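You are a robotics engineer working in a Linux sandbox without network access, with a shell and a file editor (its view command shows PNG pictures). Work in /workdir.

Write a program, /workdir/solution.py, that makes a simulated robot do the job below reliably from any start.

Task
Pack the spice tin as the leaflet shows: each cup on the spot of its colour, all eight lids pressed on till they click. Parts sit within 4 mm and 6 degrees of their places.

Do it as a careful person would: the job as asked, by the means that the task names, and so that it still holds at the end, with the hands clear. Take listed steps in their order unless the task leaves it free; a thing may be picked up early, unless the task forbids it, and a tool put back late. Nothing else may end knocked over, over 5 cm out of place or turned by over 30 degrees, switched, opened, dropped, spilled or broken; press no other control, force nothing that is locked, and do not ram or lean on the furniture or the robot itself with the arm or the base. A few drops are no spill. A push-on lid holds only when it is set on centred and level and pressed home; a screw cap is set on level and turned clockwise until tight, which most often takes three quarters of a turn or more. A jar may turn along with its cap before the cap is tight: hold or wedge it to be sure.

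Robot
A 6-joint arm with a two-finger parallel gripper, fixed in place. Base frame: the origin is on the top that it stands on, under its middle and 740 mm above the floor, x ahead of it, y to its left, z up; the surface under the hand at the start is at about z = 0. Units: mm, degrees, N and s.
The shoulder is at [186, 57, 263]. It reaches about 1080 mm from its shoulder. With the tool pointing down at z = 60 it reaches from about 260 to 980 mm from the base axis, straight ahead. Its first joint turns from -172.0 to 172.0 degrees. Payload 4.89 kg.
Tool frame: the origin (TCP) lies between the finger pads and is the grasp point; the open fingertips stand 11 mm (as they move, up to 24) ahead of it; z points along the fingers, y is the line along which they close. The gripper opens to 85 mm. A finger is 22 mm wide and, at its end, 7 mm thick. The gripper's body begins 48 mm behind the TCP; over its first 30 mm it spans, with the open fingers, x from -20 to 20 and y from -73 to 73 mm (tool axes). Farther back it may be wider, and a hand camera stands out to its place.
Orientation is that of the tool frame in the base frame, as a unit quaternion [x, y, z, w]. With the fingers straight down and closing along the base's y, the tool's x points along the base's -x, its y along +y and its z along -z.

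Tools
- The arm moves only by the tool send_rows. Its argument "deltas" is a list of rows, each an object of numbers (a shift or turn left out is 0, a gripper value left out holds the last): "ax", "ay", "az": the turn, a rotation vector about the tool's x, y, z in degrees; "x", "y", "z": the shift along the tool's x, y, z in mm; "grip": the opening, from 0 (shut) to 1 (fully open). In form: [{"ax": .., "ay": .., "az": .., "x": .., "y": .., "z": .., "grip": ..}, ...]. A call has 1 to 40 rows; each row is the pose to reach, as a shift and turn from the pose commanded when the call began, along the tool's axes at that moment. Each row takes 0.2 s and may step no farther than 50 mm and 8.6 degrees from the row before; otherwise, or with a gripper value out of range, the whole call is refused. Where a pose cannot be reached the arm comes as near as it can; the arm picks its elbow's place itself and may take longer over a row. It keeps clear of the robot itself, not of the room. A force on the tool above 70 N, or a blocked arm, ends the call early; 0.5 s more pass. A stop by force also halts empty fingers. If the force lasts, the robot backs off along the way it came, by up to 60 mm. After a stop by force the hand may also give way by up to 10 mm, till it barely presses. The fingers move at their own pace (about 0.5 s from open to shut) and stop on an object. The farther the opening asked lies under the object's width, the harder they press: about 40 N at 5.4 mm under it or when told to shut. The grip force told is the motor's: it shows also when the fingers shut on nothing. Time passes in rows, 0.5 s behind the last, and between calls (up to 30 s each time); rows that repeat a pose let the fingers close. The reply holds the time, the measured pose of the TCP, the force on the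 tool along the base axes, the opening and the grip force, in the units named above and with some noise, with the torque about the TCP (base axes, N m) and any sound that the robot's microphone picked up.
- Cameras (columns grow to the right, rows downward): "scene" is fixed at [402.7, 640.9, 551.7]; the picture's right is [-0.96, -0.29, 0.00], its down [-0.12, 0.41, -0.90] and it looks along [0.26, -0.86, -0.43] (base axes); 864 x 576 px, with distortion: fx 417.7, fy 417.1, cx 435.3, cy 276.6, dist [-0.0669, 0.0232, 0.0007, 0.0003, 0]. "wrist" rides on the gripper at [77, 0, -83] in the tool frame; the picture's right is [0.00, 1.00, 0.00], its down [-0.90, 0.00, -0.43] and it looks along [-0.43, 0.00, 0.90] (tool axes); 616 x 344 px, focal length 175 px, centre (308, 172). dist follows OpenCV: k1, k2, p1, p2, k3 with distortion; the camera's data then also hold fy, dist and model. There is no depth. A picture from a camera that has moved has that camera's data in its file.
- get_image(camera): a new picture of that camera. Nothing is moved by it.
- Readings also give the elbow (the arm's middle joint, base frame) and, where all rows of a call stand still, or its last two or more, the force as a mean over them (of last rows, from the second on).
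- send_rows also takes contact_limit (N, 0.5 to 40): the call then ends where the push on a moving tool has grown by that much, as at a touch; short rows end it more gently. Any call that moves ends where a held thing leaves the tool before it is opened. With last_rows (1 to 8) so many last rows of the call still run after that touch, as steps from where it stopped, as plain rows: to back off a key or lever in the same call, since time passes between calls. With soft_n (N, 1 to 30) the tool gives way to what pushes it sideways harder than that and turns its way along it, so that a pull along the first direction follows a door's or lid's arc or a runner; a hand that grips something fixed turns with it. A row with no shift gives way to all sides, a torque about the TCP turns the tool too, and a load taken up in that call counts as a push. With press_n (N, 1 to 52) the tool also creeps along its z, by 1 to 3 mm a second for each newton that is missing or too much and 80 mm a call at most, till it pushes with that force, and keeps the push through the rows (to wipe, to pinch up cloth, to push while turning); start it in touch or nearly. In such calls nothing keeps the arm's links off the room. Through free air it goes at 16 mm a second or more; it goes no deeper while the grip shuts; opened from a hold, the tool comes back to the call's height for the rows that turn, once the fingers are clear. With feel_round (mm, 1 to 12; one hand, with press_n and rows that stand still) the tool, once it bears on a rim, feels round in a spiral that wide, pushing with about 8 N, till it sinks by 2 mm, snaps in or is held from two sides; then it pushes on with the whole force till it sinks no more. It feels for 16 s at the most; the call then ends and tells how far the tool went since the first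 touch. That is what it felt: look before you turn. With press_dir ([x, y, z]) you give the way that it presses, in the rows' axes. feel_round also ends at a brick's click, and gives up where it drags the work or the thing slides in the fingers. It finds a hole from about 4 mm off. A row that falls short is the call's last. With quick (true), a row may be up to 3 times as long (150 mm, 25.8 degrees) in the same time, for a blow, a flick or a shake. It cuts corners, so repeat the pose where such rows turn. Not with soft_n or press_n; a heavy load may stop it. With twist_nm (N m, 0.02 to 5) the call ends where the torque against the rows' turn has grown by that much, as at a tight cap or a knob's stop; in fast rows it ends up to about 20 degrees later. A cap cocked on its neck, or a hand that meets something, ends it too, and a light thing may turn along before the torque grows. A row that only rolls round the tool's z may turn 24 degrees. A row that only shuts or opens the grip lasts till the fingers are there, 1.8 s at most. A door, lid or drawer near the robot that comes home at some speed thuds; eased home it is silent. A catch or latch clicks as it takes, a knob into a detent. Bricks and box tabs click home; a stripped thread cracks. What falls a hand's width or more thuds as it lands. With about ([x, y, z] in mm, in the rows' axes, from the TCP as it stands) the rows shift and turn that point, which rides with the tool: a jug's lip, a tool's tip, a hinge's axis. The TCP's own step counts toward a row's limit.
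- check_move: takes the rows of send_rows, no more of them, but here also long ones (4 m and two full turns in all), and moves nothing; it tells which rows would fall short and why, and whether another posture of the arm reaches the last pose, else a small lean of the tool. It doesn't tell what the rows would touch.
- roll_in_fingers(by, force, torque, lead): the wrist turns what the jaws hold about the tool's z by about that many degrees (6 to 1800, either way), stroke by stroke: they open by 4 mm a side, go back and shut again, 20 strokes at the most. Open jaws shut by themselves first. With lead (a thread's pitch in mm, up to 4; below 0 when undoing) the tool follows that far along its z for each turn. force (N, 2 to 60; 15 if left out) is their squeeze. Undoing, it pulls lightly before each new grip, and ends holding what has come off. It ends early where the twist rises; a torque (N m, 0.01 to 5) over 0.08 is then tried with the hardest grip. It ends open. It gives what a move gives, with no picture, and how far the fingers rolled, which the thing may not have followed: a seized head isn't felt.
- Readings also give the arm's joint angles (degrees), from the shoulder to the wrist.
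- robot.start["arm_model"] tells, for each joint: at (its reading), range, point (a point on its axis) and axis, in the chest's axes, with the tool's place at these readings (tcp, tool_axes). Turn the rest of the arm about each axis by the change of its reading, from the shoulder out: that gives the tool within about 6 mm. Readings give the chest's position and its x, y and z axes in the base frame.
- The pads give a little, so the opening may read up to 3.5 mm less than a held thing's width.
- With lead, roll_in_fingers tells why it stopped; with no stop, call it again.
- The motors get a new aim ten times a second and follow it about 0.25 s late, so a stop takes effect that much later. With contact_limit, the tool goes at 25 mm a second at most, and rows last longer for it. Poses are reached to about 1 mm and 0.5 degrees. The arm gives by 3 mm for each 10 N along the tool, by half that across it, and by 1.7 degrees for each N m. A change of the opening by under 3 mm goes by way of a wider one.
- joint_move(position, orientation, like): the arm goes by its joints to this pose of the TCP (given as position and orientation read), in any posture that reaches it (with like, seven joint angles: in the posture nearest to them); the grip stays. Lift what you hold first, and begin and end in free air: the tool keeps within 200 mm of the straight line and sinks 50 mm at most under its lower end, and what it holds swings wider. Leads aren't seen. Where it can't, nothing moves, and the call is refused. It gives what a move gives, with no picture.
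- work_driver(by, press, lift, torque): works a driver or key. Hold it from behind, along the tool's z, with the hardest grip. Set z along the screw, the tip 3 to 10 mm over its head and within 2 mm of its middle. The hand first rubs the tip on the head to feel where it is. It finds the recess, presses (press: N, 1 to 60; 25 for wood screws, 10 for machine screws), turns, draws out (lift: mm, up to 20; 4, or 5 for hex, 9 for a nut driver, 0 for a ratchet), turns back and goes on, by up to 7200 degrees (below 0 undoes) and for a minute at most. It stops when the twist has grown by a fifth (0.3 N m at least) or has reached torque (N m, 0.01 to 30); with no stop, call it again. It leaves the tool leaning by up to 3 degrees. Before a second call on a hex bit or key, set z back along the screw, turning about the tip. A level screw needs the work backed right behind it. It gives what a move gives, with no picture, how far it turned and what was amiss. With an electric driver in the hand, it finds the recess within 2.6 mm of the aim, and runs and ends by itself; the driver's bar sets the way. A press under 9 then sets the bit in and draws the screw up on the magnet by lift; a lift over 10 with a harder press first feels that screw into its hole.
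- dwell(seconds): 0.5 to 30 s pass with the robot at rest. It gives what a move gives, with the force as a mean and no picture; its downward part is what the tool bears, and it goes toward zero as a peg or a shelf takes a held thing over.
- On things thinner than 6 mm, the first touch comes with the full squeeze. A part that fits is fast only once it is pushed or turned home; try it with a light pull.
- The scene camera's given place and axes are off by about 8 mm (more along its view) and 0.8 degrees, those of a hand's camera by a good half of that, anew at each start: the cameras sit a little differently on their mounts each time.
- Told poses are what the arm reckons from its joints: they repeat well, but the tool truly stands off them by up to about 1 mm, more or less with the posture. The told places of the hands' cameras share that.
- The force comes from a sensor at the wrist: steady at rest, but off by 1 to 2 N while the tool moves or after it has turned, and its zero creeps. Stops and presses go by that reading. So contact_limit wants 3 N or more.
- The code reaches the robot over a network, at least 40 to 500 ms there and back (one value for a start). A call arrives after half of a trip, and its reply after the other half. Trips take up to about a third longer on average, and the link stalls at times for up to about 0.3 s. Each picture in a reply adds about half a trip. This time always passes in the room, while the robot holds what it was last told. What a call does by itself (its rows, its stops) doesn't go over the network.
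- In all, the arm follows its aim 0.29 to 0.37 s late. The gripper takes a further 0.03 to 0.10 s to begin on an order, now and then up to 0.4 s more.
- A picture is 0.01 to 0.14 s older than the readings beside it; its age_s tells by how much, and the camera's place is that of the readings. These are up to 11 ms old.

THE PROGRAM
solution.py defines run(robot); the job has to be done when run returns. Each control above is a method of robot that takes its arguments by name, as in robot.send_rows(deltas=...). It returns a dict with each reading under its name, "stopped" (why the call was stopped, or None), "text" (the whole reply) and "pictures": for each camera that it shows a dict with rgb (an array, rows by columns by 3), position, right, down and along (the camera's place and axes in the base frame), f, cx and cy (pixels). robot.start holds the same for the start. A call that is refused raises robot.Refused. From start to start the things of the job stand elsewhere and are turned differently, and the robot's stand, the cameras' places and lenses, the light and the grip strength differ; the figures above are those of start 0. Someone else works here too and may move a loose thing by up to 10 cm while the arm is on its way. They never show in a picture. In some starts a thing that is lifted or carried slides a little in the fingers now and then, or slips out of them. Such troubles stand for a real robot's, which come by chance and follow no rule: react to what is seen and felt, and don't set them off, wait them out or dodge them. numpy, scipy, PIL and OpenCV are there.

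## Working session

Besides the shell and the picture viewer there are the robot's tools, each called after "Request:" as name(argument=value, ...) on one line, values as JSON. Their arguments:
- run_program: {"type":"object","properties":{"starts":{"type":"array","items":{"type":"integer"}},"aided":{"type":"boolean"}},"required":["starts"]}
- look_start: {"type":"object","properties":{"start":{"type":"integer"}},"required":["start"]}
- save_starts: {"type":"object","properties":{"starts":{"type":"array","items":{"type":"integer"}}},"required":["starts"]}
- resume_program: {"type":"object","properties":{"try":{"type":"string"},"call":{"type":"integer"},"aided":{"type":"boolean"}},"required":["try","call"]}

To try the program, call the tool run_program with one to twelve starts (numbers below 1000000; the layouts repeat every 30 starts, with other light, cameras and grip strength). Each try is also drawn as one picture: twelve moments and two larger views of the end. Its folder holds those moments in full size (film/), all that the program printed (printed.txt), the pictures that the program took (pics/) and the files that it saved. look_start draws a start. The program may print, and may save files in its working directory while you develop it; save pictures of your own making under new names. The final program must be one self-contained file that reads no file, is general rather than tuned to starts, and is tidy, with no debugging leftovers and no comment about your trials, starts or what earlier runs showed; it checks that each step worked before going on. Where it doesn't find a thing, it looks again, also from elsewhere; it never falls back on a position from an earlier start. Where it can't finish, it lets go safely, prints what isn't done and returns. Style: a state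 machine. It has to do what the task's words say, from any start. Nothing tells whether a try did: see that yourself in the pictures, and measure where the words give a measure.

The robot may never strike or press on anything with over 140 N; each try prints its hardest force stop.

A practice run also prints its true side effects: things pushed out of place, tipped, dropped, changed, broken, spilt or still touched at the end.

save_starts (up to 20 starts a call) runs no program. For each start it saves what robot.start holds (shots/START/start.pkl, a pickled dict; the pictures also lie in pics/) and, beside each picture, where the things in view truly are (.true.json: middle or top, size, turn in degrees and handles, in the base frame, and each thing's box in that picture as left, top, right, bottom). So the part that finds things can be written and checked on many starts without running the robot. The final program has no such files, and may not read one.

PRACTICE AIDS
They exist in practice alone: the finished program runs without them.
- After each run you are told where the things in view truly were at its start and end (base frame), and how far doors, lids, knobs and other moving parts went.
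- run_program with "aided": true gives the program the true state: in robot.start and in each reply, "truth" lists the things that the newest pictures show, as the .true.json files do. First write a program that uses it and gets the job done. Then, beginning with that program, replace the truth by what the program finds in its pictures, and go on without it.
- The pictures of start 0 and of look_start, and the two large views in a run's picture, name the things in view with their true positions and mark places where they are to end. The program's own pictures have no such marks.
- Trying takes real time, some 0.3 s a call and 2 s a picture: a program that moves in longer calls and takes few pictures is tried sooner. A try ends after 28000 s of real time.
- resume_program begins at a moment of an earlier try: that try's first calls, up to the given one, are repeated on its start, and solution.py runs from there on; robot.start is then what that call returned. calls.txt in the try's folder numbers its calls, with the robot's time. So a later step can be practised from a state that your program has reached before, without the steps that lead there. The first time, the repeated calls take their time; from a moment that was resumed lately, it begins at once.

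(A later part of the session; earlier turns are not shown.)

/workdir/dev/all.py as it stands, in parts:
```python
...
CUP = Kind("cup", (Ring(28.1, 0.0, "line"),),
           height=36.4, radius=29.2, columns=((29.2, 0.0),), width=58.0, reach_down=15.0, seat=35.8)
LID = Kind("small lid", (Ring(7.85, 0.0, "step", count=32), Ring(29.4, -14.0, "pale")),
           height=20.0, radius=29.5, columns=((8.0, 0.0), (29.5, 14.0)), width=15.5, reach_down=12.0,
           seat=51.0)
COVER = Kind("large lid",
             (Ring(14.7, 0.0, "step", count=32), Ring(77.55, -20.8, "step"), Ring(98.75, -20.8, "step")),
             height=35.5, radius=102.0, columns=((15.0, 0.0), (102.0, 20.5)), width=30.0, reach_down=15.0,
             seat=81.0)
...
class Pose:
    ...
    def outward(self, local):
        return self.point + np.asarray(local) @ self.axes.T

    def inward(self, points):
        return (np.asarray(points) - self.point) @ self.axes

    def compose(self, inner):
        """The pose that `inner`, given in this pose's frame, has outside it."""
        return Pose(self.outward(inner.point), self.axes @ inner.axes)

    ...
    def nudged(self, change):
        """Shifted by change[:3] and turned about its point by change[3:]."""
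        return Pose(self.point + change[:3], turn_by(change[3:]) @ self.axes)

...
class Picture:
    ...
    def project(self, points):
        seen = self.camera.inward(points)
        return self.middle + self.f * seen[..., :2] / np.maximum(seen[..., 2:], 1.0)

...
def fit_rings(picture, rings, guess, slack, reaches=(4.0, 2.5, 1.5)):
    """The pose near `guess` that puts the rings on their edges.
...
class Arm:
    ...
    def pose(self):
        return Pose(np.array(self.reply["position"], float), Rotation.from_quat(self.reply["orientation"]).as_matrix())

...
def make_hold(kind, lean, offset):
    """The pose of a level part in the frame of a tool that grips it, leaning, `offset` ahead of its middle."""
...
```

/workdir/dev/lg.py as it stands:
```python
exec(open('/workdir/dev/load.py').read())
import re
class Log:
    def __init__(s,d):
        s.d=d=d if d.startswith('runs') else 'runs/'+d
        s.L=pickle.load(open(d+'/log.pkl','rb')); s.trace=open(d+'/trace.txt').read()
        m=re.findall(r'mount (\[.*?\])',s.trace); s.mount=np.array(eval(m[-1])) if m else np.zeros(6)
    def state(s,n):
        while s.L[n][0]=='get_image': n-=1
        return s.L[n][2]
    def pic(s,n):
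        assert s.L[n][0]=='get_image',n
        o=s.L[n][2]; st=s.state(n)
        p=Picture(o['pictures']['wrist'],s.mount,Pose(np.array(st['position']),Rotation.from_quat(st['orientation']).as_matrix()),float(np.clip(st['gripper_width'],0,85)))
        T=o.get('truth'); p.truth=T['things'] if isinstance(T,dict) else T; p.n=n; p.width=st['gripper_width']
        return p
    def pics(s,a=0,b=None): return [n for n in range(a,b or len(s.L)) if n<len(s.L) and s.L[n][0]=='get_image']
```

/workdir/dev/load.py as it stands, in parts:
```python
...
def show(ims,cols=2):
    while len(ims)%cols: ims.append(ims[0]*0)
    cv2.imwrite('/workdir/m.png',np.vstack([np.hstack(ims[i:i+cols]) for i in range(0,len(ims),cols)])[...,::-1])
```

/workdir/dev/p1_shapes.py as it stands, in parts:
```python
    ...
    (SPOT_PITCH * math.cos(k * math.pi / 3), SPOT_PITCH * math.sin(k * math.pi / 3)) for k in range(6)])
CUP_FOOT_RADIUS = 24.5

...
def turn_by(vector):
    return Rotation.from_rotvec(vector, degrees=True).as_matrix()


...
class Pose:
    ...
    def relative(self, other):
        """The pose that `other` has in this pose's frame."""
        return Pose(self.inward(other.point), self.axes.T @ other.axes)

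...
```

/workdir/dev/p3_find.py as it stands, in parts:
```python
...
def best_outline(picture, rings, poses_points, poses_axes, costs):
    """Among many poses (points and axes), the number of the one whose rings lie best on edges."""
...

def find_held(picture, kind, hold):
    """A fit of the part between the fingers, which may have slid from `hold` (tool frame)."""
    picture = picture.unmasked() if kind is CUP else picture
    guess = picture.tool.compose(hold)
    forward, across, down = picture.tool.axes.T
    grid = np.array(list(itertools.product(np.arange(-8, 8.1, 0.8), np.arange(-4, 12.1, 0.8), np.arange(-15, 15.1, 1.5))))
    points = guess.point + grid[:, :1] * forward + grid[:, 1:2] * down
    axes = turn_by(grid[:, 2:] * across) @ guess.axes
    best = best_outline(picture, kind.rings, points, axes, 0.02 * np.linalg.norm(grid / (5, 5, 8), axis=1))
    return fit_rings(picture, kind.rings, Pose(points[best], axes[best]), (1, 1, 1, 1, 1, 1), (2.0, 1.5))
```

Request:
run_program(starts=[1,2,4,5,6,7], aided=true)

```text
start 1: the program ran to its end; ended at 106 s after 55 calls; force stops 0; side effects: wj cup white is still touched; picture: runs/009_start1/film.png
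truly, at the start (base frame, mm): spice tin middle [699.0, -24.0, 42.0], turned 179.0 degrees; white spice cup middle [1042.0, -97.0, 30.0], turned 179.0 degrees; yellow spice cup middle [865.0, -3.0, 30.0], turned 179.0 degrees; red spice cup middle [1047.0, 83.0, 30.0], turned 179.0 degrees; green spice cup middle [952.0, -95.0, 30.0], turned 179.0 degrees; black spice cup middle [1045.0, -7.0, 30.0], turned 179.0 degrees; blue spice cup middle [955.0, -5.0, 30.0], turned 179.0 degrees; orange spice cup middle [862.0, -93.0, 30.0], turned 179.0 degrees; small clear lid middle [973.0, 137.0, 22.0], turned 179.0 degrees; small clear lid middle [883.0, 140.0, 22.0], turned 179.0 degrees; small clear lid middle [793.0, 142.0, 22.0], turned 179.0 degrees; small clear lid middle [703.0, 144.0, 22.0], turned 179.0 degrees; small clear lid middle [613.0, 146.0, 22.0], turned 179.0 degrees; small clear lid middle [523.0, 148.0, 22.0], turned 179.0 degrees; small clear lid middle [433.0, 150.0, 22.0], turned 179.0 degrees; large window lid middle [449.0, -18.0, 31.0], turned 179.0 degrees
truly, at the end (base frame, mm): spice tin middle [699.0, -24.0, 42.0], turned 179.0 degrees; white spice cup middle [695.0, -23.0, 39.0], turned 179.0 degrees; yellow spice cup middle [865.0, -3.0, 30.0], turned 179.0 degrees; red spice cup middle [1047.0, 83.0, 30.0], turned 179.0 degrees; green spice cup middle [952.0, -95.0, 30.0], turned 179.0 degrees; black spice cup middle [1045.0, -7.0, 30.0], turned 179.0 degrees; blue spice cup middle [955.0, -5.0, 30.0], turned 179.0 degrees; orange spice cup middle [862.0, -93.0, 30.0], turned 179.0 degrees; small clear lid middle [973.0, 137.0, 22.0], turned 179.0 degrees; small clear lid middle [883.0, 140.0, 22.0], turned 179.0 degrees; small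 clear lid middle [793.0, 142.0, 22.0], turned 179.0 degrees; small clear lid middle [703.0, 144.0, 22.0], turned 179.0 degrees; small clear lid middle [613.0, 146.0, 22.0], turned 179.0 degrees; small clear lid middle [523.0, 148.0, 22.0], turned 179.0 degrees; small clear lid middle [433.0, 150.0, 22.0], turned 179.0 degrees; large window lid middle [449.0, -18.0, 31.0], turned 179.0 degrees
Not finished: set aside. Still to do: the white cup, the green cup, the red cup, the yellow cup, the orange cup, the blue cup, the black cup, 7 small lid(s), the large lid. cpu 10

start 2: the program ran to its end; ended at 461 s after 297 calls; force stops 0; side effects: none; picture: runs/009_start2/film.png
truly, at the start (base frame, mm): spice tin middle [700.0, -35.0, 42.0], turned -180.0 degrees; white spice cup middle [1045.0, -100.0, 30.0], turned -180.0 degrees; yellow spice cup middle [865.0, -10.0, 30.0], turned -180.0 degrees; red spice cup middle [1045.0, 80.0, 30.0], turned -180.0 degrees; green spice cup middle [955.0, -100.0, 30.0], turned -180.0 degrees; black spice cup middle [1045.0, -10.0, 30.0], turned -180.0 degrees; blue spice cup middle [955.0, -10.0, 30.0], turned -180.0 degrees; orange spice cup middle [865.0, -100.0, 30.0], turned -180.0 degrees; small clear lid middle [970.0, 133.0, 22.0], turned -180.0 degrees; small clear lid middle [880.0, 133.0, 22.0], turned -180.0 degrees; small clear lid middle [790.0, 133.0, 22.0], turned -180.0 degrees; small clear lid middle [700.0, 133.0, 22.0], turned -180.0 degrees; small clear lid middle [610.0, 133.0, 22.0], turned -180.0 degrees; small clear lid middle [520.0, 133.0, 22.0], turned -180.0 degrees; small clear lid middle [430.0, 133.0, 22.0], turned -180.0 degrees; large window lid middle [450.0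, -35.0, 31.0], turned 180.0 degrees
truly, at the end (base frame, mm): spice tin middle [700.0, -35.0, 42.0], turned -180.0 degrees; white spice cup middle [702.0, -35.0, 34.0], turned 179.0 degrees; yellow spice cup middle [639.0, -35.0, 34.0], turned -179.0 degrees; red spice cup middle [670.0, -90.0, 34.0], turned 51.0 degrees; green spice cup middle [733.0, -89.0, 34.0], turned 179.0 degrees; black spice cup middle [764.0, -35.0, 34.0], turned -180.0 degrees; blue spice cup middle [732.0, 18.0, 34.0], turned -179.0 degrees; orange spice cup middle [669.0, 19.0, 34.0], turned -179.0 degrees; small clear lid middle [732.0, 18.0, 58.0], turned -180.0 degrees; small clear lid middle [639.0, -35.0, 58.0], turned -180.0 degrees; small clear lid middle [733.0, -89.0, 58.0], turned 180.0 degrees; small clear lid middle [702.0, -35.0, 58.0], turned -179.0 degrees; small clear lid middle [670.0, -90.0, 58.0], turned -179.0 degrees; small clear lid middle [669.0, 19.0, 58.0], turned -180.0 degrees; small clear lid middle [764.0, -35.0, 58.0], turned 180.0 degrees; large window lid middle [700.0, -35.0, 81.0], turned -179.0 degrees
The tin is packed: seven cups on their spots, and all eight lids clicked. cpu 36

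start 4: the program ran to its end; ended at 487 s after 300 calls; force stops 0; side effects: none; picture: runs/009_start4/film.png
truly, at the start (base frame, mm): spice tin middle [700.0, -35.0, 42.0], turned -180.0 degrees; white spice cup middle [1045.0, -100.0, 30.0], turned -180.0 degrees; yellow spice cup middle [865.0, -10.0, 30.0], turned -180.0 degrees; red spice cup middle [1045.0, 80.0, 30.0], turned -180.0 degrees; green spice cup middle [955.0, -100.0, 30.0], turned -180.0 degrees; black spice cup middle [1045.0, -10.0, 30.0], turned -180.0 degrees; blue spice cup middle [955.0, -10.0, 30.0], turned -180.0 degrees; orange spice cup middle [865.0, -100.0, 30.0], turned -180.0 degrees; small clear lid middle [970.0, 133.0, 22.0], turned -180.0 degrees; small clear lid middle [880.0, 133.0, 22.0], turned -180.0 degrees; small clear lid middle [790.0, 133.0, 22.0], turned -180.0 degrees; small clear lid middle [700.0, 133.0, 22.0], turned -180.0 degrees; small clear lid middle [610.0, 133.0, 22.0], turned -180.0 degrees; small clear lid middle [520.0, 133.0, 22.0], turned -180.0 degrees; small clear lid middle [430.0, 133.0, 22.0], turned -180.0 degrees; large window lid middle [450.0, -35.0, 31.0], turned 180.0 degrees
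truly, at the end (base frame, mm): spice tin middle [700.0, -35.0, 42.0], turned -180.0 degrees; white spice cup middle [702.0, -35.0, 34.0], turned -180.0 degrees; yellow spice cup middle [639.0, -35.0, 34.0], turned -179.0 degrees; red spice cup middle [670.0, -89.0, 34.0], turned 41.0 degrees; green spice cup middle [732.0, -89.0, 34.0], turned -180.0 degrees; black spice cup middle [763.0, -34.0, 34.0], turned 180.0 degrees; blue spice cup middle [732.0, 19.0, 34.0], turned -179.0 degrees; orange spice cup middle [670.0, 20.0, 34.0], turned 180.0 degrees; small clear lid middle [732.0, 19.0, 58.0], turned 180.0 degrees; small clear lid middle [639.0, -35.0, 58.0], turned -180.0 degrees; small clear lid middle [732.0, -89.0, 58.0], turned 180.0 degrees; small clear lid middle [702.0, -35.0, 58.0], turned -180.0 degrees; small clear lid middle [670.0, -89.0, 58.0], turned 180.0 degrees; small clear lid middle [670.0, 20.0, 58.0], turned 180.0 degrees; small clear lid middle [763.0, -34.0, 58.0], turned 180.0 degrees; large window lid middle [700.0, -35.0, 81.0], turned -180.0 degrees
The tin is packed: seven cups on their spots, and all eight lids clicked. cpu 39

start 5: the program ran to its end; ended at 473 s after 307 calls; force stops 0; side effects: none; picture: runs/009_start5/film.png
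truly, at the start (base frame, mm): spice tin middle [703.0, -26.0, 42.0], turned -180.0 degrees; white spice cup middle [1048.0, -90.0, 30.0], turned -180.0 degrees; yellow spice cup middle [868.0, -1.0, 30.0], turned -180.0 degrees; red spice cup middle [1048.0, 90.0, 30.0], turned -180.0 degrees; green spice cup middle [958.0, -91.0, 30.0], turned -180.0 degrees; black spice cup middle [1048.0, 0.0, 30.0], turned -180.0 degrees; blue spice cup middle [958.0, -1.0, 30.0], turned -180.0 degrees; orange spice cup middle [868.0, -91.0, 30.0], turned -180.0 degrees; small clear lid middle [972.0, 143.0, 22.0], turned -180.0 degrees; small clear lid middle [882.0, 142.0, 22.0], turned -180.0 degrees; small clear lid middle [792.0, 142.0, 22.0], turned -180.0 degrees; small clear lid middle [702.0, 142.0, 22.0], turned -180.0 degrees; small clear lid middle [613.0, 142.0, 22.0], turned -180.0 degrees; small clear lid middle [523.0, 141.0, 22.0], turned -180.0 degrees; small clear lid middle [433.0, 141.0, 22.0], turned -180.0 degrees; large window lid middle [453.0, -27.0, 31.0], turned -180.0 degrees
truly, at the end (base frame, mm): spice tin middle [703.0, -26.0, 42.0], turned -180.0 degrees; white spice cup middle [704.0, -27.0, 34.0], turned -175.0 degrees; yellow spice cup middle [641.0, -27.0, 34.0], turned -179.0 degrees; red spice cup middle [673.0, -81.0, 34.0], turned 40.0 degrees; green spice cup middle [735.0, -80.0, 34.0], turned -180.0 degrees; black spice cup middle [766.0, -27.0, 34.0], turned -176.0 degrees; blue spice cup middle [735.0, 27.0, 34.0], turned -179.0 degrees; orange spice cup middle [672.0, 28.0, 34.0], turned -179.0 degrees; small clear lid middle [735.0, 27.0, 58.0], turned -180.0 degrees; small clear lid middle [641.0, -27.0, 58.0], turned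 -180.0 degrees; small clear lid middle [735.0, -80.0, 58.0], turned -180.0 degrees; small clear lid middle [704.0, -27.0, 58.0], turned 180.0 degrees; small clear lid middle [673.0, -81.0, 58.0], turned -180.0 degrees; small clear lid middle [672.0, 28.0, 58.0], turned -179.0 degrees; small clear lid middle [766.0, -27.0, 58.0], turned -174.0 degrees; large window lid middle [703.0, -26.0, 81.0], turned -179.0 degrees
The tin is packed: seven cups on their spots, and all eight lids clicked. cpu 36

start 6: the program ran to its end; ended at 598 s after 324 calls; force stops 0; side effects: none; picture: runs/009_start6/film.png
truly, at the start (base frame, mm): spice tin middle [702.0, -17.0, 42.0], turned 179.0 degrees; white spice cup middle [1046.0, -88.0, 30.0], turned 179.0 degrees; yellow spice cup middle [867.0, 5.0, 30.0], turned 179.0 degrees; red spice cup middle [1049.0, 92.0, 30.0], turned 179.0 degrees; green spice cup middle [956.0, -86.0, 30.0], turned 179.0 degrees; black spice cup middle [1047.0, 2.0, 30.0], turned 179.0 degrees; blue spice cup middle [957.0, 4.0, 30.0], turned 179.0 degrees; orange spice cup middle [866.0, -85.0, 30.0], turned 179.0 degrees; small clear lid middle [975.0, 146.0, 22.0], turned 179.0 degrees; small clear lid middle [885.0, 148.0, 22.0], turned 179.0 degrees; small clear lid middle [795.0, 149.0, 22.0], turned 179.0 degrees; small clear lid middle [705.0, 151.0, 22.0], turned 179.0 degrees; small clear lid middle [615.0, 152.0, 22.0], turned 179.0 degrees; small clear lid middle [525.0, 153.0, 22.0], turned 179.0 degrees; small clear lid middle [435.0, 155.0, 22.0], turned 179.0 degrees; large window lid middle [452.0, -14.0, 31.0], turned 179.0 degrees
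truly, at the end (base frame, mm): spice tin middle [703.0, -17.0, 42.0], turned 179.0 degrees; white spice cup middle [704.0, -17.0, 34.0], turned 178.0 degrees; yellow spice cup middle [641.0, -16.0, 34.0], turned 180.0 degrees; red spice cup middle [671.0, -71.0, 34.0], turned 79.0 degrees; green spice cup middle [734.0, -72.0, 34.0], turned 179.0 degrees; black spice cup middle [766.0, -18.0, 34.0], turned -176.0 degrees; blue spice cup middle [735.0, 36.0, 34.0], turned 179.0 degrees; orange spice cup middle [673.0, 38.0, 34.0], turned 180.0 degrees; small clear lid middle [735.0, 36.0, 58.0], turned 179.0 degrees; small clear lid middle [641.0, -16.0, 58.0], turned 179.0 degrees; small clear lid middle [734.0, -72.0, 58.0], turned 179.0 degrees; small clear lid middle [704.0, -17.0, 58.0], turned -179.0 degrees; small clear lid middle [671.0, -71.0, 58.0], turned 179.0 degrees; small clear lid middle [673.0, 38.0, 58.0], turned 179.0 degrees; small clear lid middle [766.0, -18.0, 58.0], turned 179.0 degrees; large window lid middle [703.0, -17.0, 81.0], turned 178.0 degrees
The tin is packed: seven cups on their spots, and all eight lids clicked. cpu 42

start 7: the program ran to its end; ended at 473 s after 296 calls; force stops 0; side effects: none; picture: runs/009_start7/film.png
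truly, at the start (base frame, mm): spice tin middle [699.0, -19.0, 42.0], turned -179.0 degrees; white spice cup middle [1045.0, -80.0, 30.0], turned -179.0 degrees; yellow spice cup middle [863.0, 8.0, 30.0], turned -179.0 degrees; red spice cup middle [1042.0, 100.0, 30.0], turned -179.0 degrees; green spice cup middle [955.0, -81.0, 30.0], turned -179.0 degrees; black spice cup middle [1043.0, 10.0, 30.0], turned -179.0 degrees; blue spice cup middle [953.0, 9.0, 30.0], turned -179.0 degrees; orange spice cup middle [865.0, -82.0, 30.0], turned -179.0 degrees; small clear lid middle [967.0, 152.0, 22.0], turned -179.0 degrees; small clear lid middle [877.0, 151.0, 22.0], turned -179.0 degrees; small clear lid middle [787.0, 150.0, 22.0], turned -179.0 degrees; small clear lid middle [697.0, 149.0, 22.0], turned -179.0 degrees; small clear lid middle [607.0, 147.0, 22.0], turned -179.0 degrees; small clear lid middle [517.0, 146.0, 22.0], turned -179.0 degrees; small clear lid middle [427.0, 145.0, 22.0], turned -179.0 degrees; large window lid middle [449.0, -23.0, 31.0], turned -179.0 degrees
truly, at the end (base frame, mm): spice tin middle [699.0, -19.0, 42.0], turned -179.0 degrees; white spice cup middle [700.0, -20.0, 34.0], turned -180.0 degrees; yellow spice cup middle [636.0, -21.0, 34.0], turned -178.0 degrees; red spice cup middle [669.0, -75.0, 34.0], turned 40.0 degrees; green spice cup middle [731.0, -73.0, 34.0], turned -180.0 degrees; black spice cup middle [763.0, -19.0, 34.0], turned -180.0 degrees; blue spice cup middle [730.0, 35.0, 34.0], turned -179.0 degrees; orange spice cup middle [668.0, 35.0, 34.0], turned -178.0 degrees; small clear lid middle [730.0, 35.0, 58.0], turned -179.0 degrees; small clear lid middle [636.0, -21.0, 58.0], turned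 -180.0 degrees; small clear lid middle [731.0, -73.0, 58.0], turned -179.0 degrees; small clear lid middle [700.0, -20.0, 58.0], turned -179.0 degrees; small clear lid middle [669.0, -75.0, 58.0], turned -179.0 degrees; small clear lid middle [668.0, 35.0, 58.0], turned -179.0 degrees; small clear lid middle [763.0, -19.0, 58.0], turned -179.0 degrees; large window lid middle [699.0, -19.0, 81.0], turned -179.0 degrees
The tin is packed: seven cups on their spots, and all eight lids clicked. cpu 35
```

```bash
cd /workdir; cat > dev/odd.py <<'E'
import sys,re
NORMAL=['choose_step>locate','locate>take','take>carry','carry>line_up','line_up>set_down','set_down>release','check>choose_step']
for d in sys.argv[1:]:
    T=open(f'{d}/trace.txt').read().split('\n'); print('#####',d)
    blocks=[[]]
    for l in T:
        if '========' in l: blocks.append([])
        blocks[-1].append(l)
    for k,b in enumerate(blocks):
        st=[m.group(1) for l in b if (m:=re.match(r'\s*\d+ (\w+>\w+)',l))]
        ok=[s for s in st if s not in('set_down>press','choose_step>park','park>None')]
        ok=[s.replace('press>release','set_down>release') for s in ok]
        odd=(ok!=NORMAL if k else st!=['find_tin>calibrate_camera','calibrate_camera>survey','survey>choose_step'])
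        for l in b:
            m=re.search(r'est-true \[(.*?)\] tt (\d+)',l)
            if m and (max(abs(float(x)) for x in m.group(1).split())>2.0 or int(m.group(2))>2): odd=True
            m=re.search(r'slid \[(.*?)\]',l)
            if m and max(abs(float(x)) for x in m.group(1).split())>1.0: odd=True
            if l and not re.match(r'\s*(\d+ \w+>|\[\d+\]|The tin is packed)',l): odd=True
            if 'heard' in l and 'snap' not in l: odd=True
        if odd: print('\n'.join(l[:190] for l in b if l and not re.search(r'take>carry|carry>line_up',l)))
E
python3 dev/odd.py runs/009_*
```

```text
##### runs/009_start1
 20 choose_step>locate ======== white cup t=39.0
 20 locate>take at [1041.8  -97.2   48.9] tilt 0 true [1042.  -97.   30.] head 0->0 lean 22 hold [-0.   0.   3.3] open 73.0
 29 line_up>set_down slid [ 5.4 -0.5 -3.6] tilt 0.1 w 58.0 est-true [-6.9 -0.5  2.1] tt 0 tin-true [-0.5 -0.5] gap 6.7
     [33] [703.6 -24.1  62.5] w 58.0 lim 4.0 ['stopped in row 6: TOUCH']
 30 set_down>carry over seat 7.7
 36 line_up>set_down slid [ 5.4 -0.5 -3.6] tilt 0.1 w 58.0 est-true [-7.6  0.2  2.9] tt 0 tin-true [-0.1 -0.5] gap 6.7
     [40] [704.7 -23.9  62.4] w 58.0 lim 4.0 ['stopped in row 5: TOUCH']
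 37 set_down>carry over seat 3.7
 43 line_up>set_down slid [-2.7 -0.6  3.9] tilt 1.3 w 58.0 est-true [ 3.5 -0.1 -2.2] tt 1 tin-true [-0.4 -0.5] gap 14.6
     [47] [696.  -23.7  56.8] w 58.0 lim 4.0 ['stopped in row 14: TOUCH']
 44 set_down>carry over seat -1.9
 50 line_up>set_down slid [-2.7 -0.6  3.9] tilt 1.3 w 58.0 est-true [ 3.8 -0.3 -1.5] tt 1 tin-true [-0.4 -0.3] gap 14.6
     [54] [693.3 -22.7  61.7] w 58.0 lim 4.0 ['stopped in row 10: TOUCH']
 51 set_down>set_aside over seat 2.9
Not finished: set aside. Still to do: the white cup, the green cup, the red cup, the yellow cup, the orange cup, the blue cup, the black cup, 7 small lid(s), the large lid.
##### runs/009_start2
296 choose_step>park ======== large lid t=459.0
296 park>None 
The tin is packed: seven cups on their spots, and all eight lids clicked.
##### runs/009_start4
 20 choose_step>locate ======== white cup t=35.1
 20 locate>locate at [1045.1 -100.1   48.5] tilt 0 true [1045. -100.   30.] head 0->0 lean 22 hold [-0.   0.   3.3] open 73.0
 22 locate>survey 
 22 survey>choose_step orange(865,-99) green(955,-99) blue(956,-10) yellow(866,-10) s(610,132) s(700,132) s(788,131) red(1045,79) black(1045,-10) s(881,133) s(971,132) l(450,-35) s(431,132) 
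 24 choose_step>locate ======== white cup t=43.0
 24 locate>take at [1044.6  -99.5   48.5] tilt 0 true [1045. -100.   30.] head 0->0 lean 22 hold [-0.   0.   3.3] open 73.0
 33 line_up>set_down slid [0. 0. 0.] tilt 0.0 w 58.0 est-true [-0.8  0.1  1.4] tt 0 tin-true [0.  0.4] gap 10.1
     [37] [698.9 -34.9  56.2] w 58.0 lim 4.0 ['stopped in row 11: TOUCH']
 34 set_down>release over seat 0.5
cup not seated 0
 39 check>choose_step tin [700.3 -34.6] -0.2 cup off [0. 0.]
299 choose_step>park ======== large lid t=485.8
299 park>None 
The tin is packed: seven cups on their spots, and all eight lids clicked.
##### runs/009_start5
259 choose_step>locate ======== lid of the black cup t=401.5
259 locate>take at [431.8 140.4  32.2] tilt 0 true [433. 141.  22.] head 0->0 lean 0 hold [ 0.   0.  12.5] open 30.5
     [268] [431.9 139.6 118.2] w 0.0 lim None ['stopped in row 1: the held thing left the tool']
266 carry>recover 
268 recover>locate 
271 locate>take at [432.5 138.5  32.2] tilt 0 true [433. 139.  22.] head 0->0 lean 0 hold [ 0.   0.  12.5] open 30.5
280 line_up>set_down slid [0. 0. 0.] tilt 0.0 w 15.6 est-true [-0.4  0.  -0.2] tt 0 tin-true [ 0.4 -0.5] gap 3.8
     [284] [766.3 -26.8  81.8] w 15.6 lim 4.0 ['stopped in row 11: TOUCH']
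281 set_down>press over seat 1.4
     [285] [766.5 -26.3  80.6] w 15.6 lim 14.0 ['heard: snap', 'stopped in row 8: TOUCH']
284 press>release over seat 0.2
287 check>choose_step tin [703.2 -26.5] -0.2 cup off [ 0.2 -0.6]
306 choose_step>park ======== large lid t=470.9
306 park>None 
The tin is packed: seven cups on their spots, and all eight lids clicked.
##### runs/009_start6
 19 choose_step>locate ======== white cup t=37.8
 19 locate>take at [1046.7  -87.4   49.3] tilt 0 true [1046.  -88.   30.] head 0->0 lean 22 hold [-0.   0.   3.3] open 73.0
 28 line_up>set_down slid [0. 0. 0.] tilt 0.0 w 58.0 est-true [-0.3  0.2  1.1] tt 0 tin-true [ 0.7 -0.5] gap 10.1
     [32] [701.6 -17.4  56.4] w 58.0 lim 4.0 ['stopped in row 12: TOUCH']
 29 set_down>release over seat -0.0
cup not seated 0
 34 check>choose_step tin [702.8 -17.2] -0.9 cup off [0. 0.]
 55 choose_step>locate ======== red cup t=106.8
 55 locate>take at [1049.4   92.7   49.3] tilt 0 true [1049.   92.   30.] head -10->-130 lean 22 hold [-0.   0.   3.3] open 73.0
     [63] [1048.1   93.   125.6] w 0.0 lim None ['stopped in row 4: the held thing left the tool']
 62 carry>recover 
 63 recover>locate 
 66 locate>take at [1045.4  104.2   49.3] tilt 0 true [1045.  104.   30.] head -20->-130 lean 22 hold [-0.   0.   3.3] open 73.0
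 75 line_up>set_down slid [0. 0. 0.] tilt 0.0 w 58.4 est-true [-0.  -0.1  2.1] tt 0 tin-true [ 0.7 -0.3] gap 1.1
     [79] [671.9 -70.6  57.2] w 58.4 lim 4.0 ['stopped in row 11: TOUCH']
 76 set_down>release over seat 0.8
 81 check>choose_step tin [703.1 -17.3] -0.8 cup off [ 1.3 -0.4]
138 choose_step>locate ======== black cup t=262.6
138 locate>take at [1048.2    2.7   49.3] tilt 0 true [1047.    2.   30.] head 0->0 lean 22 hold [5.6 0.  1.1] open 73.0
     [146] [1052.6    2.7  125.1] w 0.0 lim None ['stopped in row 4: the held thing left the tool']
145 carry>recover 
146 recover>locate 
149 locate>take at [1050.5    4.9   49.3] tilt 0 true [1050.    4.   30.] head 0->0 lean 22 hold [5.6 0.  1.1] open 73.0
158 line_up>set_down slid [0. 0. 0.] tilt 0.0 w 58.0 est-true [0.  0.4 1.6] tt 0 tin-true [ 1.4 -0.4] gap -0.1
     [162] [770.3 -18.   57. ] w 58.0 lim 4.0 ['stopped in row 12: TOUCH']
159 set_down>release over seat 0.6
164 check>choose_step tin [702.8 -17.1] -0.9 cup off [0.4 0.8]
167 choose_step>locate ======== lid of the white cup t=315.6
167 locate>take at [705.1 150.9  32.9] tilt 0 true [705. 151.  22.] head 0->0 lean 0 hold [ 0.   0.  12.5] open 30.5
169 take>locate 
171 locate>locate at [705.1 150.9  32.9] tilt 0 true [686. 127.  22.] head 0->0 lean 0 hold [ 0.   0.  12.5] open 30.5
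174 locate>take at [685.9 127.6  32.9] tilt 0 true [686. 127.  22.] head -50->-50 lean 0 hold [ 0.   0.  12.5] open 30.5
183 line_up>set_down slid [0. 0. 0.] tilt 0.0 w 15.5 est-true [-0.4 -0.1  0.7] tt 0 tin-true [ 1.1 -0.2] gap 3.8
     [187] [703.5 -16.9  82.2] w 15.5 lim 4.0 ['stopped in row 11: TOUCH']
184 set_down>press over seat 1.2
     [188] [703.4 -17.1  81.3] w 15.5 lim 14.0 ['heard: snap', 'stopped in row 8: TOUCH']
187 press>release over seat 0.3
190 check>choose_step tin [703.2 -17.1] -0.9 cup off [0.9 0.6]
323 choose_step>park ======== large lid t=596.2
323 park>None 
The tin is packed: seven cups on their spots, and all eight lids clicked.
##### runs/009_start7
203 choose_step>locate ======== lid of the yellow cup t=328.9
203 locate>take at [876.8 150.9  32.5] tilt 0 true [877. 151.  22.] head 0->0 lean 0 hold [ 0.   0.  12.5] open 30.5
212 line_up>set_down slid [-0.4  0.1  1.6] tilt 8.5 w 15.6 est-true [-0.3  0.3 -0.6] tt 1 tin-true [0.3 0. ] gap 3.8
     [216] [634.8 -20.2  82.4] w 15.6 lim 4.0 ['stopped in row 12: TOUCH']
213 set_down>press over seat 0.3
     [217] [634.2 -20.7  81.2] w 15.6 lim 14.0 ['heard: snap', 'stopped in row 8: TOUCH']
216 press>release over seat -0.9
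219 check>choose_step tin [699.7 -19.4] 1.0 cup off [-0.7 -0.5]
295 choose_step>park ======== large lid t=471.6
295 park>None 
The tin is packed: seven cups on their spots, and all eight lids clicked.
```

```bash
cd /workdir; cat >> dev/lg.py <<'E'
def episodes(L):
    """(kind, grip pic number, [later held pic numbers], hold)"""
    out=[]; kind=None; cur=None
    for l in L.trace.split('\n'):
        m=re.match(r'\s*(\d+) (\w+)>(\w+)(.*)',l)
        if not m: continue
        n,a,b,rest=int(m.group(1)),m.group(2),m.group(3),m.group(4)
        if cur is not None and cur[1] is None: cur[1]=L.pics(0,n+1)[-1]
        if a=='choose_step': kind=LID if 'lid of' in rest else COVER if 'large' in rest else CUP; name=rest.split('=')[-2].strip()[:-2]
        if a=='locate' and b=='take':
            lean=int(re.search(r'lean (\d+)',rest).group(1)); hp=np.array([float(x) for x in re.search(r'hold \[(.*?)\]',rest).group(1).split()])
            hold=min((make_hold(kind,lean,o) for o in (0,3,-3,6,-6)),key=lambda h:np.linalg.norm(h.point-hp))
        if a=='take' and b=='carry': cur=[kind,None,[],hold,name]; out.append(cur)
        if a=='line_up': cur[2].append(n+1)
    return out
def true_part(p,kind):
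    key={CUP:'cup',LID:'small',COVER:'large'}[kind]
    T=[t for t in p.truth if key in t['name'].split()]
    return min(T,key=lambda t:np.linalg.norm(np.array(t['centre'])-p.tool.outward((0,0,20))))
E
python3 - <<'E'
exec(open('/workdir/dev/lg.py').read())
for d in sorted(glob.glob('runs/00[89]_*')):
    L=Log(d); row=[]
    for kind,g,hs,hold,name in episodes(L):
        if not hs: continue
        p=L.pic(g); q=L.pic(hs[0]); a=true_part(p,kind); b=true_part(q,kind)
        dd=q.tool.inward(b['centre'])-p.tool.inward(a['centre'])
        if np.abs(dd).max()>1.3 or b['tilt']>0: print(d,name,dd,a['tilt'],b['tilt'],p.width,q.width)
E
```

```text
runs/008_start0 lid of the blue cup [-0.17 -0.3  -0.48] 1 1 15.5 15.5
runs/009_start2 red cup [0.45 1.11 0.25] 0 1 57.2 57.2
runs/009_start2 lid of the blue cup [0.54 0.3  0.24] 1 1 16.0 16.0
runs/009_start5 white cup [-0.45  0.49 -0.03] 0 1 58.0 58.0
runs/009_start5 red cup [ 0.84  1.38 -0.13] 0 1 58.4 58.4
runs/009_start5 lid of the white cup [ 0.72 -0.06  0.3 ] 0 1 15.6 15.6
runs/009_start5 lid of the green cup [ 0.26  0.3  -0.1 ] 1 1 15.6 15.6
runs/009_start5 lid of the yellow cup [ 0.65  0.6  -0.6 ] 0 1 15.6 15.6
runs/009_start5 lid of the blue cup [ 0.79 -0.15 -0.11] 1 1 15.6 15.6
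runs/009_start6 lid of the red cup [ 0.52  0.75 -0.5 ] 0 1 15.5 15.5
runs/009_start6 lid of the yellow cup [ 0.25 -0.25 -0.3 ] 1 1 15.5 15.5
runs/009_start7 lid of the yellow cup [0.85 0.15 0.  ] 0 1 15.6 15.6
```

```bash
cd /workdir; cat > dev/t9.py <<'E'
exec(open('/workdir/dev/lg.py').read())
from scipy.optimize import minimize
def tex(p):
    g=np.log(p.rgb.mean(2)+10); return cv2.GaussianBlur(g,(0,0),0.7)-cv2.GaussianBlur(g,(0,0),2.2)
line=np.arange(-21,21.1,0.8); X,Y=np.meshgrid(line,line); K=np.hypot(X,Y)<=21
def samp(p,t,pose,depth):
    pts=np.c_[X[K],Y[K],np.full(K.sum(),-depth)]
    v=cv2.remap(t,p.project(pose.outward(pts))[None].astype(np.float32),None,cv2.INTER_CUBIC)[0]
    v=np.tanh(v/ (1.5*np.median(np.abs(v))+1e-6)); v-=v.mean(); return v/np.linalg.norm(v)
for d in sorted(glob.glob('runs/00[89]_*')):
    L=Log(d)
    for kind,g,hs,hold,name in episodes(L):
        if not hs or kind is not CUP: continue
        p=L.pic(g); q=L.pic(hs[0]); o=L.pic(g-3); tp,tq,to=tex(p),tex(q),tex(o)
        P=p.tool.compose(hold); ref=samp(p,tp,P,7)
        def f(c,pic=q,t=tq): return -ref@samp(pic,t,pic.tool.compose(hold.nudged(np.array([c[0],c[3],c[1],0,c[2],0]))),7)
        r=minimize(f,np.zeros(4),method='Nelder-Mead',options=dict(initial_simplex=np.vstack([np.zeros(4),np.eye(4)*.5]),xatol=.02,fatol=1e-4))
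        dd=[(samp(p,tp,P,D)@samp(o,to,P,D)) for D in np.arange(2,13,1.)]
        print(d[-6:],name[:6],'ncc0 %.2f best %.2f'%(-f(np.zeros(4)),-r.fun),r.x,'depth',2+np.argmax(dd),'%.2f'%max(dd))
E
python3 dev/t9.py
```

```text
start0 white  ncc0 0.54 best 0.79 [ 0.45  0.13 -0.36  0.12] depth 3 0.21
start0 green  ncc0 0.95 best 0.97 [ 0.06 -0.22  0.11  0.13] depth 9 0.94
start0 red cu ncc0 0.69 best 0.91 [-0.52  0.13 -0.09 -0.59] depth 7 0.14
start0 yellow ncc0 0.79 best 0.82 [-0.1   0.02  0.2   0.21] depth 12 0.62
start0 orange ncc0 0.88 best 0.92 [-0.18  0.02  0.18  0.17] depth 9 0.83
start0 blue c ncc0 0.93 best 0.98 [-0.06  0.22 -0.13  0.19] depth 7 0.68
start0 black  ncc0 0.81 best 0.89 [-0.22  0.01  0.09  0.2 ] depth 7 0.22
start1 white  ncc0 0.76 best 0.78 [-0.04 -0.13 -0.03 -0.  ] depth 8 0.24
start2 white  ncc0 0.72 best 0.76 [ 0.03  0.15 -0.26  0.2 ] depth 4 0.11
start2 green  ncc0 0.97 best 0.98 [-0.06  0.15  0.03  0.02] depth 11 0.92
start2 red cu ncc0 0.45 best 0.90 [ 0.7  -0.01 -0.33  0.93] depth 8 0.37
start2 yellow ncc0 0.81 best 0.89 [-0.16  0.52  0.02 -0.15] depth 7 0.66
start2 orange ncc0 0.85 best 0.93 [ 0.15 -0.32  0.15  0.3 ] depth 10 0.85
start2 blue c ncc0 0.91 best 0.98 [ 0.11  0.11 -0.07 -0.26] depth 9 0.87
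start2 black  ncc0 0.84 best 0.93 [-0.03 -0.11  0.24  0.52] depth 7 0.34
start4 white  ncc0 0.73 best 0.79 [ 0.22  0.33 -0.    0.06] depth 3 0.51
start4 green  ncc0 0.89 best 0.90 [-0.12  0.04 -0.58 -0.02] depth 10 0.87
start4 red cu ncc0 0.54 best 0.72 [ 0.51  0.39 -0.87 -0.53] depth 5 0.50
start4 yellow ncc0 0.61 best 0.65 [ 0.12  0.39 -1.57  0.31] depth 12 0.57
start4 orange ncc0 0.67 best 0.73 [0.16 0.36 0.27 0.03] depth 10 0.68
start4 blue c ncc0 0.85 best 0.90 [-0.47  0.25 -0.12 -0.18] depth 9 0.84
start4 black  ncc0 0.78 best 0.79 [ 0.05  0.07  0.24 -0.08] depth 6 0.40
start5 white  ncc0 0.38 best 0.57 [ 1.25 -1.46 -2.08  0.29] depth 8 0.30
start5 green  ncc0 0.90 best 0.98 [0.24 0.13 0.16 0.15] depth 10 0.93
start5 red cu ncc0 0.68 best 0.90 [-0.21  0.31 -0.33  1.15] depth 7 0.32
start5 yellow ncc0 0.79 best 0.87 [-0.26  0.1   0.08  0.31] depth 8 0.51
start5 orange ncc0 0.92 best 0.92 [-0.15  0.07  0.4   0.03] depth 9 0.83
start5 blue c ncc0 0.96 best 0.98 [-0.11  0.    0.11 -0.13] depth 8 0.34
start5 black  ncc0 0.91 best 0.93 [-0.11 -0.01 -0.12  0.2 ] depth 6 0.21
start6 white  ncc0 0.74 best 0.78 [-0.31  0.3   0.84 -0.4 ] depth 3 0.50
start6 green  ncc0 0.92 best 0.96 [-0.05 -0.22  0.1   0.19] depth 9 0.70
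start6 red cu ncc0 0.41 best 0.84 [ 2.39 -1.44  0.14  0.35] depth 7 0.41
start6 yellow ncc0 0.77 best 0.78 [-0.06  0.15 -0.06 -0.2 ] depth 9 0.60
start6 orange ncc0 0.80 best 0.88 [-0.36  0.3   0.6   0.4 ] depth 9 0.59
start6 blue c ncc0 0.75 best 0.96 [ 0.47  0.37 -0.06  0.11] depth 9 0.90
start6 black  ncc0 0.84 best 0.89 [ 0.34 -0.23  0.22 -0.29] depth 6 0.46
start7 white  ncc0 0.79 best 0.80 [-0.01  0.11  0.07  0.21] depth 4 0.29
start7 green  ncc0 0.85 best 0.97 [ 0.43 -0.    0.24 -0.21] depth 11 0.75
start7 red cu ncc0 0.59 best 0.85 [ 0.64 -0.18 -0.    0.83] depth 7 0.47
start7 yellow ncc0 0.82 best 0.84 [-0.09  0.17  0.18  0.12] depth 9 0.66
start7 orange ncc0 0.88 best 0.90 [-0.14  0.    0.17  0.15] depth 9 0.58
start7 blue c ncc0 0.91 best 0.97 [0.   0.3  0.13 0.14] depth 8 0.93
start7 black  ncc0 0.87 best 0.89 [ 0.09  0.01  0.03 -0.07] depth 7 0.32
```

```bash
cd /workdir; python3 - <<'E'
p='dev/p3_find.py'; s=open(p).read()
a=s.index('def find_held(')
s=s[:a]+'''def slid_holds(hold, slides):
    """Points and axes of a hold after each slide: a shift and a turn about the TCP, along the tool's axes."""
    turns = turn_by(slides[:, 3:])
    return turns @ hold.point + slides[:, :3], turns @ hold.axes


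def slide_grid(*ranges):
    return np.array(list(itertools.product(*ranges)), float)


def slide_costs(slides):
    """Of two slides that explain a picture equally well, the smaller one is believed."""
    return 0.03 * np.linalg.norm(slides / (2, 2, 2, 4, 4, 4), axis=1)


def find_held_lid(picture, kind, hold):
    """How a lid lies in the fingers (tool frame), having perhaps slid from `hold`; None if it doesn't show."""
    fit = fit_rings(picture, kind.rings, picture.tool.compose(hold), (0.4, 0.4, 0.4, 0.5, 0.5, 0.5), (1.5, 1.5))
    if fit.support.min() < 0.7:
        slides = slide_grid(np.arange(-8, 8.1, 0.8), [0], np.arange(-4, 12.1, 0.8), [0], np.arange(-15, 15.1, 1.5), [0])
        points, axes = slid_holds(hold, slides)
        best = best_outline(picture, kind.rings, picture.tool.outward(points), picture.tool.axes @ axes,
                            slide_costs(slides))
        moved = fit_rings(picture, kind.rings, picture.tool.compose(Pose(points[best], axes[best])),
                          (1, 1, 1, 1, 1, 1), (2.0, 1.5))
        fit = moved if moved.support.mean() > fit.support.mean() + 0.12 else fit
    return picture.tool.relative(fit.pose) if fit.support.mean() > 0.5 else None


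def find_held_cup(picture, gripped, hold):
    """How a cup lies in the fingers, from the grain of its spice; None if that doesn't show.

    `gripped` is a picture in which the cup lay as `hold` says.
    """
    x, y = (values.ravel() for values in np.meshgrid(*[np.arange(-21.0, 21.1, 1.4)] * 2))
    spice = np.c_[x, y, np.full_like(x, -SPICE_DEPTH)][np.hypot(x, y) <= 21.0]

    def grains(source, slides):
        grey = np.log(source.rgb.mean(axis=2) + 10.0)
        fine = cv2.GaussianBlur(grey, (0, 0), 0.7) - cv2.GaussianBlur(grey, (0, 0), 2.2)
        points, axes = slid_holds(hold, slides)
        pixels = source.project(source.tool.outward(points[:, None] + spice @ axes.transpose(0, 2, 1)))
        values = cv2.remap(fine, pixels.astype(np.float32), None, cv2.INTER_CUBIC)
        values = np.tanh(values / (np.abs(values).mean(axis=1, keepdims=True) + 1e-6))
        values -= values.mean(axis=1, keepdims=True)
        return values / (np.linalg.norm(values, axis=1, keepdims=True) + 1e-6)

    pattern = grains(gripped, np.zeros((1, 6)))[0]

    def best_of(slides):
        scores = np.concatenate([grains(picture, batch) @ pattern for batch in np.array_split(slides, 8)])
        best = np.argmax(scores - slide_costs(slides))
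        return slides[best], scores[best]

    slide, likeness = best_of(slide_grid(np.arange(-8, 8.1, 0.8), (-0.8, 0, 0.8), np.arange(-4, 12.1, 0.8),
                                         [0], np.arange(-15, 15.1, 3.0), [0]))
    around = slide_grid(*[(-1, 0, 1)] * 3, [0], (-2, 0, 2), (-2, 0, 2))
    for step in (0.6, 0.6, 0.3, 0.3, 0.15):
        slide, likeness = best_of(slide + step * around)
    points, axes = slid_holds(hold, slide[None])
    return Pose(points[0], axes[0]) if likeness > 0.4 else None
'''
open(p,'w').write(s)
p='dev/p1_shapes.py'; s=open(p).read()
s=s.replace('CUP_FOOT_RADIUS = 24.5','CUP_FOOT_RADIUS, SPICE_DEPTH = 24.5, 8.0')
open(p,'w').write(s)
E
cat > dev/t10.py <<'E'
exec(open('/workdir/dev/lg.py').read())
def desc(hold,h):
    if h is None: return 'None'
    foot=(0,0,-36)
    return '%s tilt %.1f foot %s'%(np.round(h.point-hold.point,1),hold.relative(h).tilt,np.round(h.outward(foot)-hold.outward(foot),1))
rng=np.random.default_rng(0)
for d in sys.argv[2:]:
    L=Log(d)
    for kind,g,hs,hold,name in episodes(L):
        if not hs or (kind is CUP)!=(sys.argv[1]=='cup'): continue
        p=L.pic(g); q=L.pic(hs[0]); t0=time.time()
        h=find_held_cup(q,p,hold) if kind is CUP else find_held_lid(q,kind,hold)
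        dt=time.time()-t0; s=''
        if kind is not CUP:
            sl=np.array([[rng.uniform(-4,4),0,rng.uniform(-7,2),0,rng.uniform(-10,10),0]]); a,b=slid_holds(hold,sl)
            s='| from wrong %s: '%np.round(sl[0,[0,2,4]],0)+desc(hold,find_held_lid(q,kind,Pose(a[0],b[0])))
        bad=h is None or np.linalg.norm(h.point-hold.point)>1.0 or hold.relative(h).tilt>1.0
        if bad or s: print(d[-6:],name[:16],desc(hold,h).split('foot')[0] if s else desc(hold,h),'%.1fs'%dt,s.split('foot')[0])
E
python3 dev/t10.py cup runs/00[89]_*; python3 dev/t10.py lid runs/009_start[2467]
```

```text
start0 red cup [ 0.5 -0.6 -1.1] tilt 0.3 foot [ 0.7 -0.6 -1.2] 1.2s 
start2 red cup [0.6 1.  0.1] tilt 0.6 foot [0.2 1.  0.2] 1.5s 
start5 white cup [ 1.6  0.5 -1.8] tilt 2.8 foot [-0.  -0.  -1.2] 1.3s 
start5 red cup [-0.2  1.1  0.1] tilt 0.3 foot [-0.4  1.1  0.2] 1.1s 
start6 red cup [0.8 0.  0.6] tilt 0.1 foot [ 0.8 -0.1  0.6] 1.2s 
start7 red cup [-0.2  0.8  0.9] tilt 0.6 foot [-0.5  0.9  1.1] 1.1s 
start2 lid of the white [ 0.2 -0.2  0.2] tilt 0.1  0.0s | from wrong [ 1. -5. -9.]: [ 0.5 -0.3  0.4] tilt 1.0 
start2 lid of the green [ 0.4 -0.1  0.2] tilt 0.1  0.0s | from wrong [-4.  0.  8.]: [ 0.3 -0.1  0.8] tilt 0.9 
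start2 lid of the red c [-0.  -0.3 -0.2] tilt 0.2  0.0s | from wrong [ 1. -0.  1.]: [ 0.5 -0.2 -0.8] tilt 0.7 
start2 lid of the yello [-0.1  0.1 -0.1] tilt 0.1  0.0s | from wrong [  3.   0. -10.]: [ 0.5  0.1 -1. ] tilt 0.6 
start2 lid of the orang [ 0.5 -0.   0.3] tilt 0.1  0.0s | from wrong [ 3. -7.  5.]: [ 1.4 -0.2 -0.8] tilt 1.0 
start2 lid of the blue  [0.3 0.  0.2] tilt 0.1  0.0s | from wrong [-3.  1.  1.]: [-0.7 -0.3  2. ] tilt 1.9 
start2 lid of the black [ 0.1 -0.3 -0.1] tilt 0.2  0.0s | from wrong [-2. -3. -9.]: [ 0.4 -0.3 -0.7] tilt 0.4 
start2 large lid [-0.  -0.3 -0.3] tilt 0.1  0.6s | from wrong [-3. -1.  3.]: [-0.  -0.4 -0.4] tilt 0.0 
start4 lid of the white [-0.1  0.4  0. ] tilt 0.2  0.0s | from wrong [ 1. -4. 10.]: [ 0.4  0.6 -0.8] tilt 2.3 
start4 lid of the green [0.4 0.4 0.1] tilt 0.2  0.0s | from wrong [ 4. -1.  3.]: [ 1.1  0.4 -0.9] tilt 1.2 
start4 lid of the red c [0.2 0.2 0.1] tilt 0.1  0.0s | from wrong [ 2. -3. -7.]: [ 1.   0.3 -1. ] tilt 0.9 
start4 lid of the yello [0.3 0.4 0.1] tilt 0.2  0.0s | from wrong [ 2. -2. -4.]: [ 1.2  0.5 -1.6] tilt 0.5 
start4 lid of the orang [0.4 0.3 0.2] tilt 0.1  0.0s | from wrong [-0.  1.  9.]: [-0.2  0.5  1.7] tilt 0.7 
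start4 lid of the blue  [-0.2  0.3 -0.1] tilt 0.1  0.0s | from wrong [-1. -2. -4.]: [-0.   0.5 -0.5] tilt 1.5 
start4 lid of the black [0.4 0.2 0.1] tilt 0.1  0.0s | from wrong [ 1. -4. -2.]: [ 1.1  0.3 -0.9] tilt 0.6 
start4 large lid [-0.5  0.2  0.5] tilt 0.1  0.7s | from wrong [ 3. -5.  2.]: [-0.5  0.4  0.7] tilt 0.2 
start6 lid of the white [ 0.1  0.9 -1.3] tilt 1.0  0.3s | from wrong [-3.  0.  6.]: [-0.2  0.9 -0.7] tilt 2.7 
start6 lid of the green [0.3 0.3 0.2] tilt 0.1  0.0s | from wrong [-2.  1. -9.]: [0.3 0.4 0.6] tilt 1.2 
start6 lid of the red c [0.2 0.3 0. ] tilt 0.1  0.0s | from wrong [-1. -6. -1.]: [ 1.1  0.4 -1.3] tilt 0.8 
start6 lid of the yello [0.4 0.5 0.3] tilt 0.2  0.0s | from wrong [ 2. -5. -9.]: [0.7 0.7 0.2] tilt 1.4 
start6 lid of the orang [1.1 0.4 1. ] tilt 1.5  0.3s | from wrong [-1. -5. -8.]: [1.2 0.4 1.2] tilt 2.9 
start6 lid of the blue  [-0.2  0.2 -0.1] tilt 0.1  0.0s | from wrong [ 1. -4.  3.]: [ 0.3  0.4 -1.2] tilt 0.4 
start6 lid of the black [0.4 0.6 0.1] tilt 0.3  0.0s | from wrong [-2.  1. -3.]: [-0.7  0.4  2.2] tilt 1.4 
start6 large lid [-0.3  0.2 -0.2] tilt 0.1  0.6s | from wrong [-3. -1.  9.]: [-0.6  0.3 -0.3] tilt 0.2 
start7 lid of the white [-0.1  0.1 -0. ] tilt 0.1  0.0s | from wrong [-0.  2. -0.]: [-0.8  0.1  1.2] tilt 0.1 
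start7 lid of the green [0.2 0.  0. ] tilt 0.0  0.0s | from wrong [-1. -1. 10.]: [ 0.4  0.1 -0.1] tilt 0.6 
start7 lid of the red c [0.5 0.  0.3] tilt 0.1  0.0s | from wrong [ 4. -3.  5.]: [ 1.8  0.1 -1.5] tilt 0.2 
start7 lid of the yello [0.5 0.1 0.3] tilt 0.1  0.0s | from wrong [-0. -2.  6.]: [ 1.7 -0.  -1.9] tilt 5.7 
start7 lid of the orang [-0.3  0.2 -0.1] tilt 0.2  0.0s | from wrong [-1. -0.  4.]: [-0.9  0.4  0.7] tilt 0.8 
start7 lid of the blue  [ 0.3 -0.1  0.2] tilt 0.1  0.0s | from wrong [ 3. -6.  5.]: [ 0.9  0.  -0.3] tilt 1.0 
start7 lid of the black [0.1 0.1 0. ] tilt 0.1  0.0s | from wrong [  3.   2. -10.]: [ 0.2  0.1 -0.1] tilt 0.7 
start7 large lid [0.1 0.1 0.5] tilt 0.2  0.9s | from wrong [3. 2. 9.]: [0.2 0.1 0.6] tilt 0.2 
```

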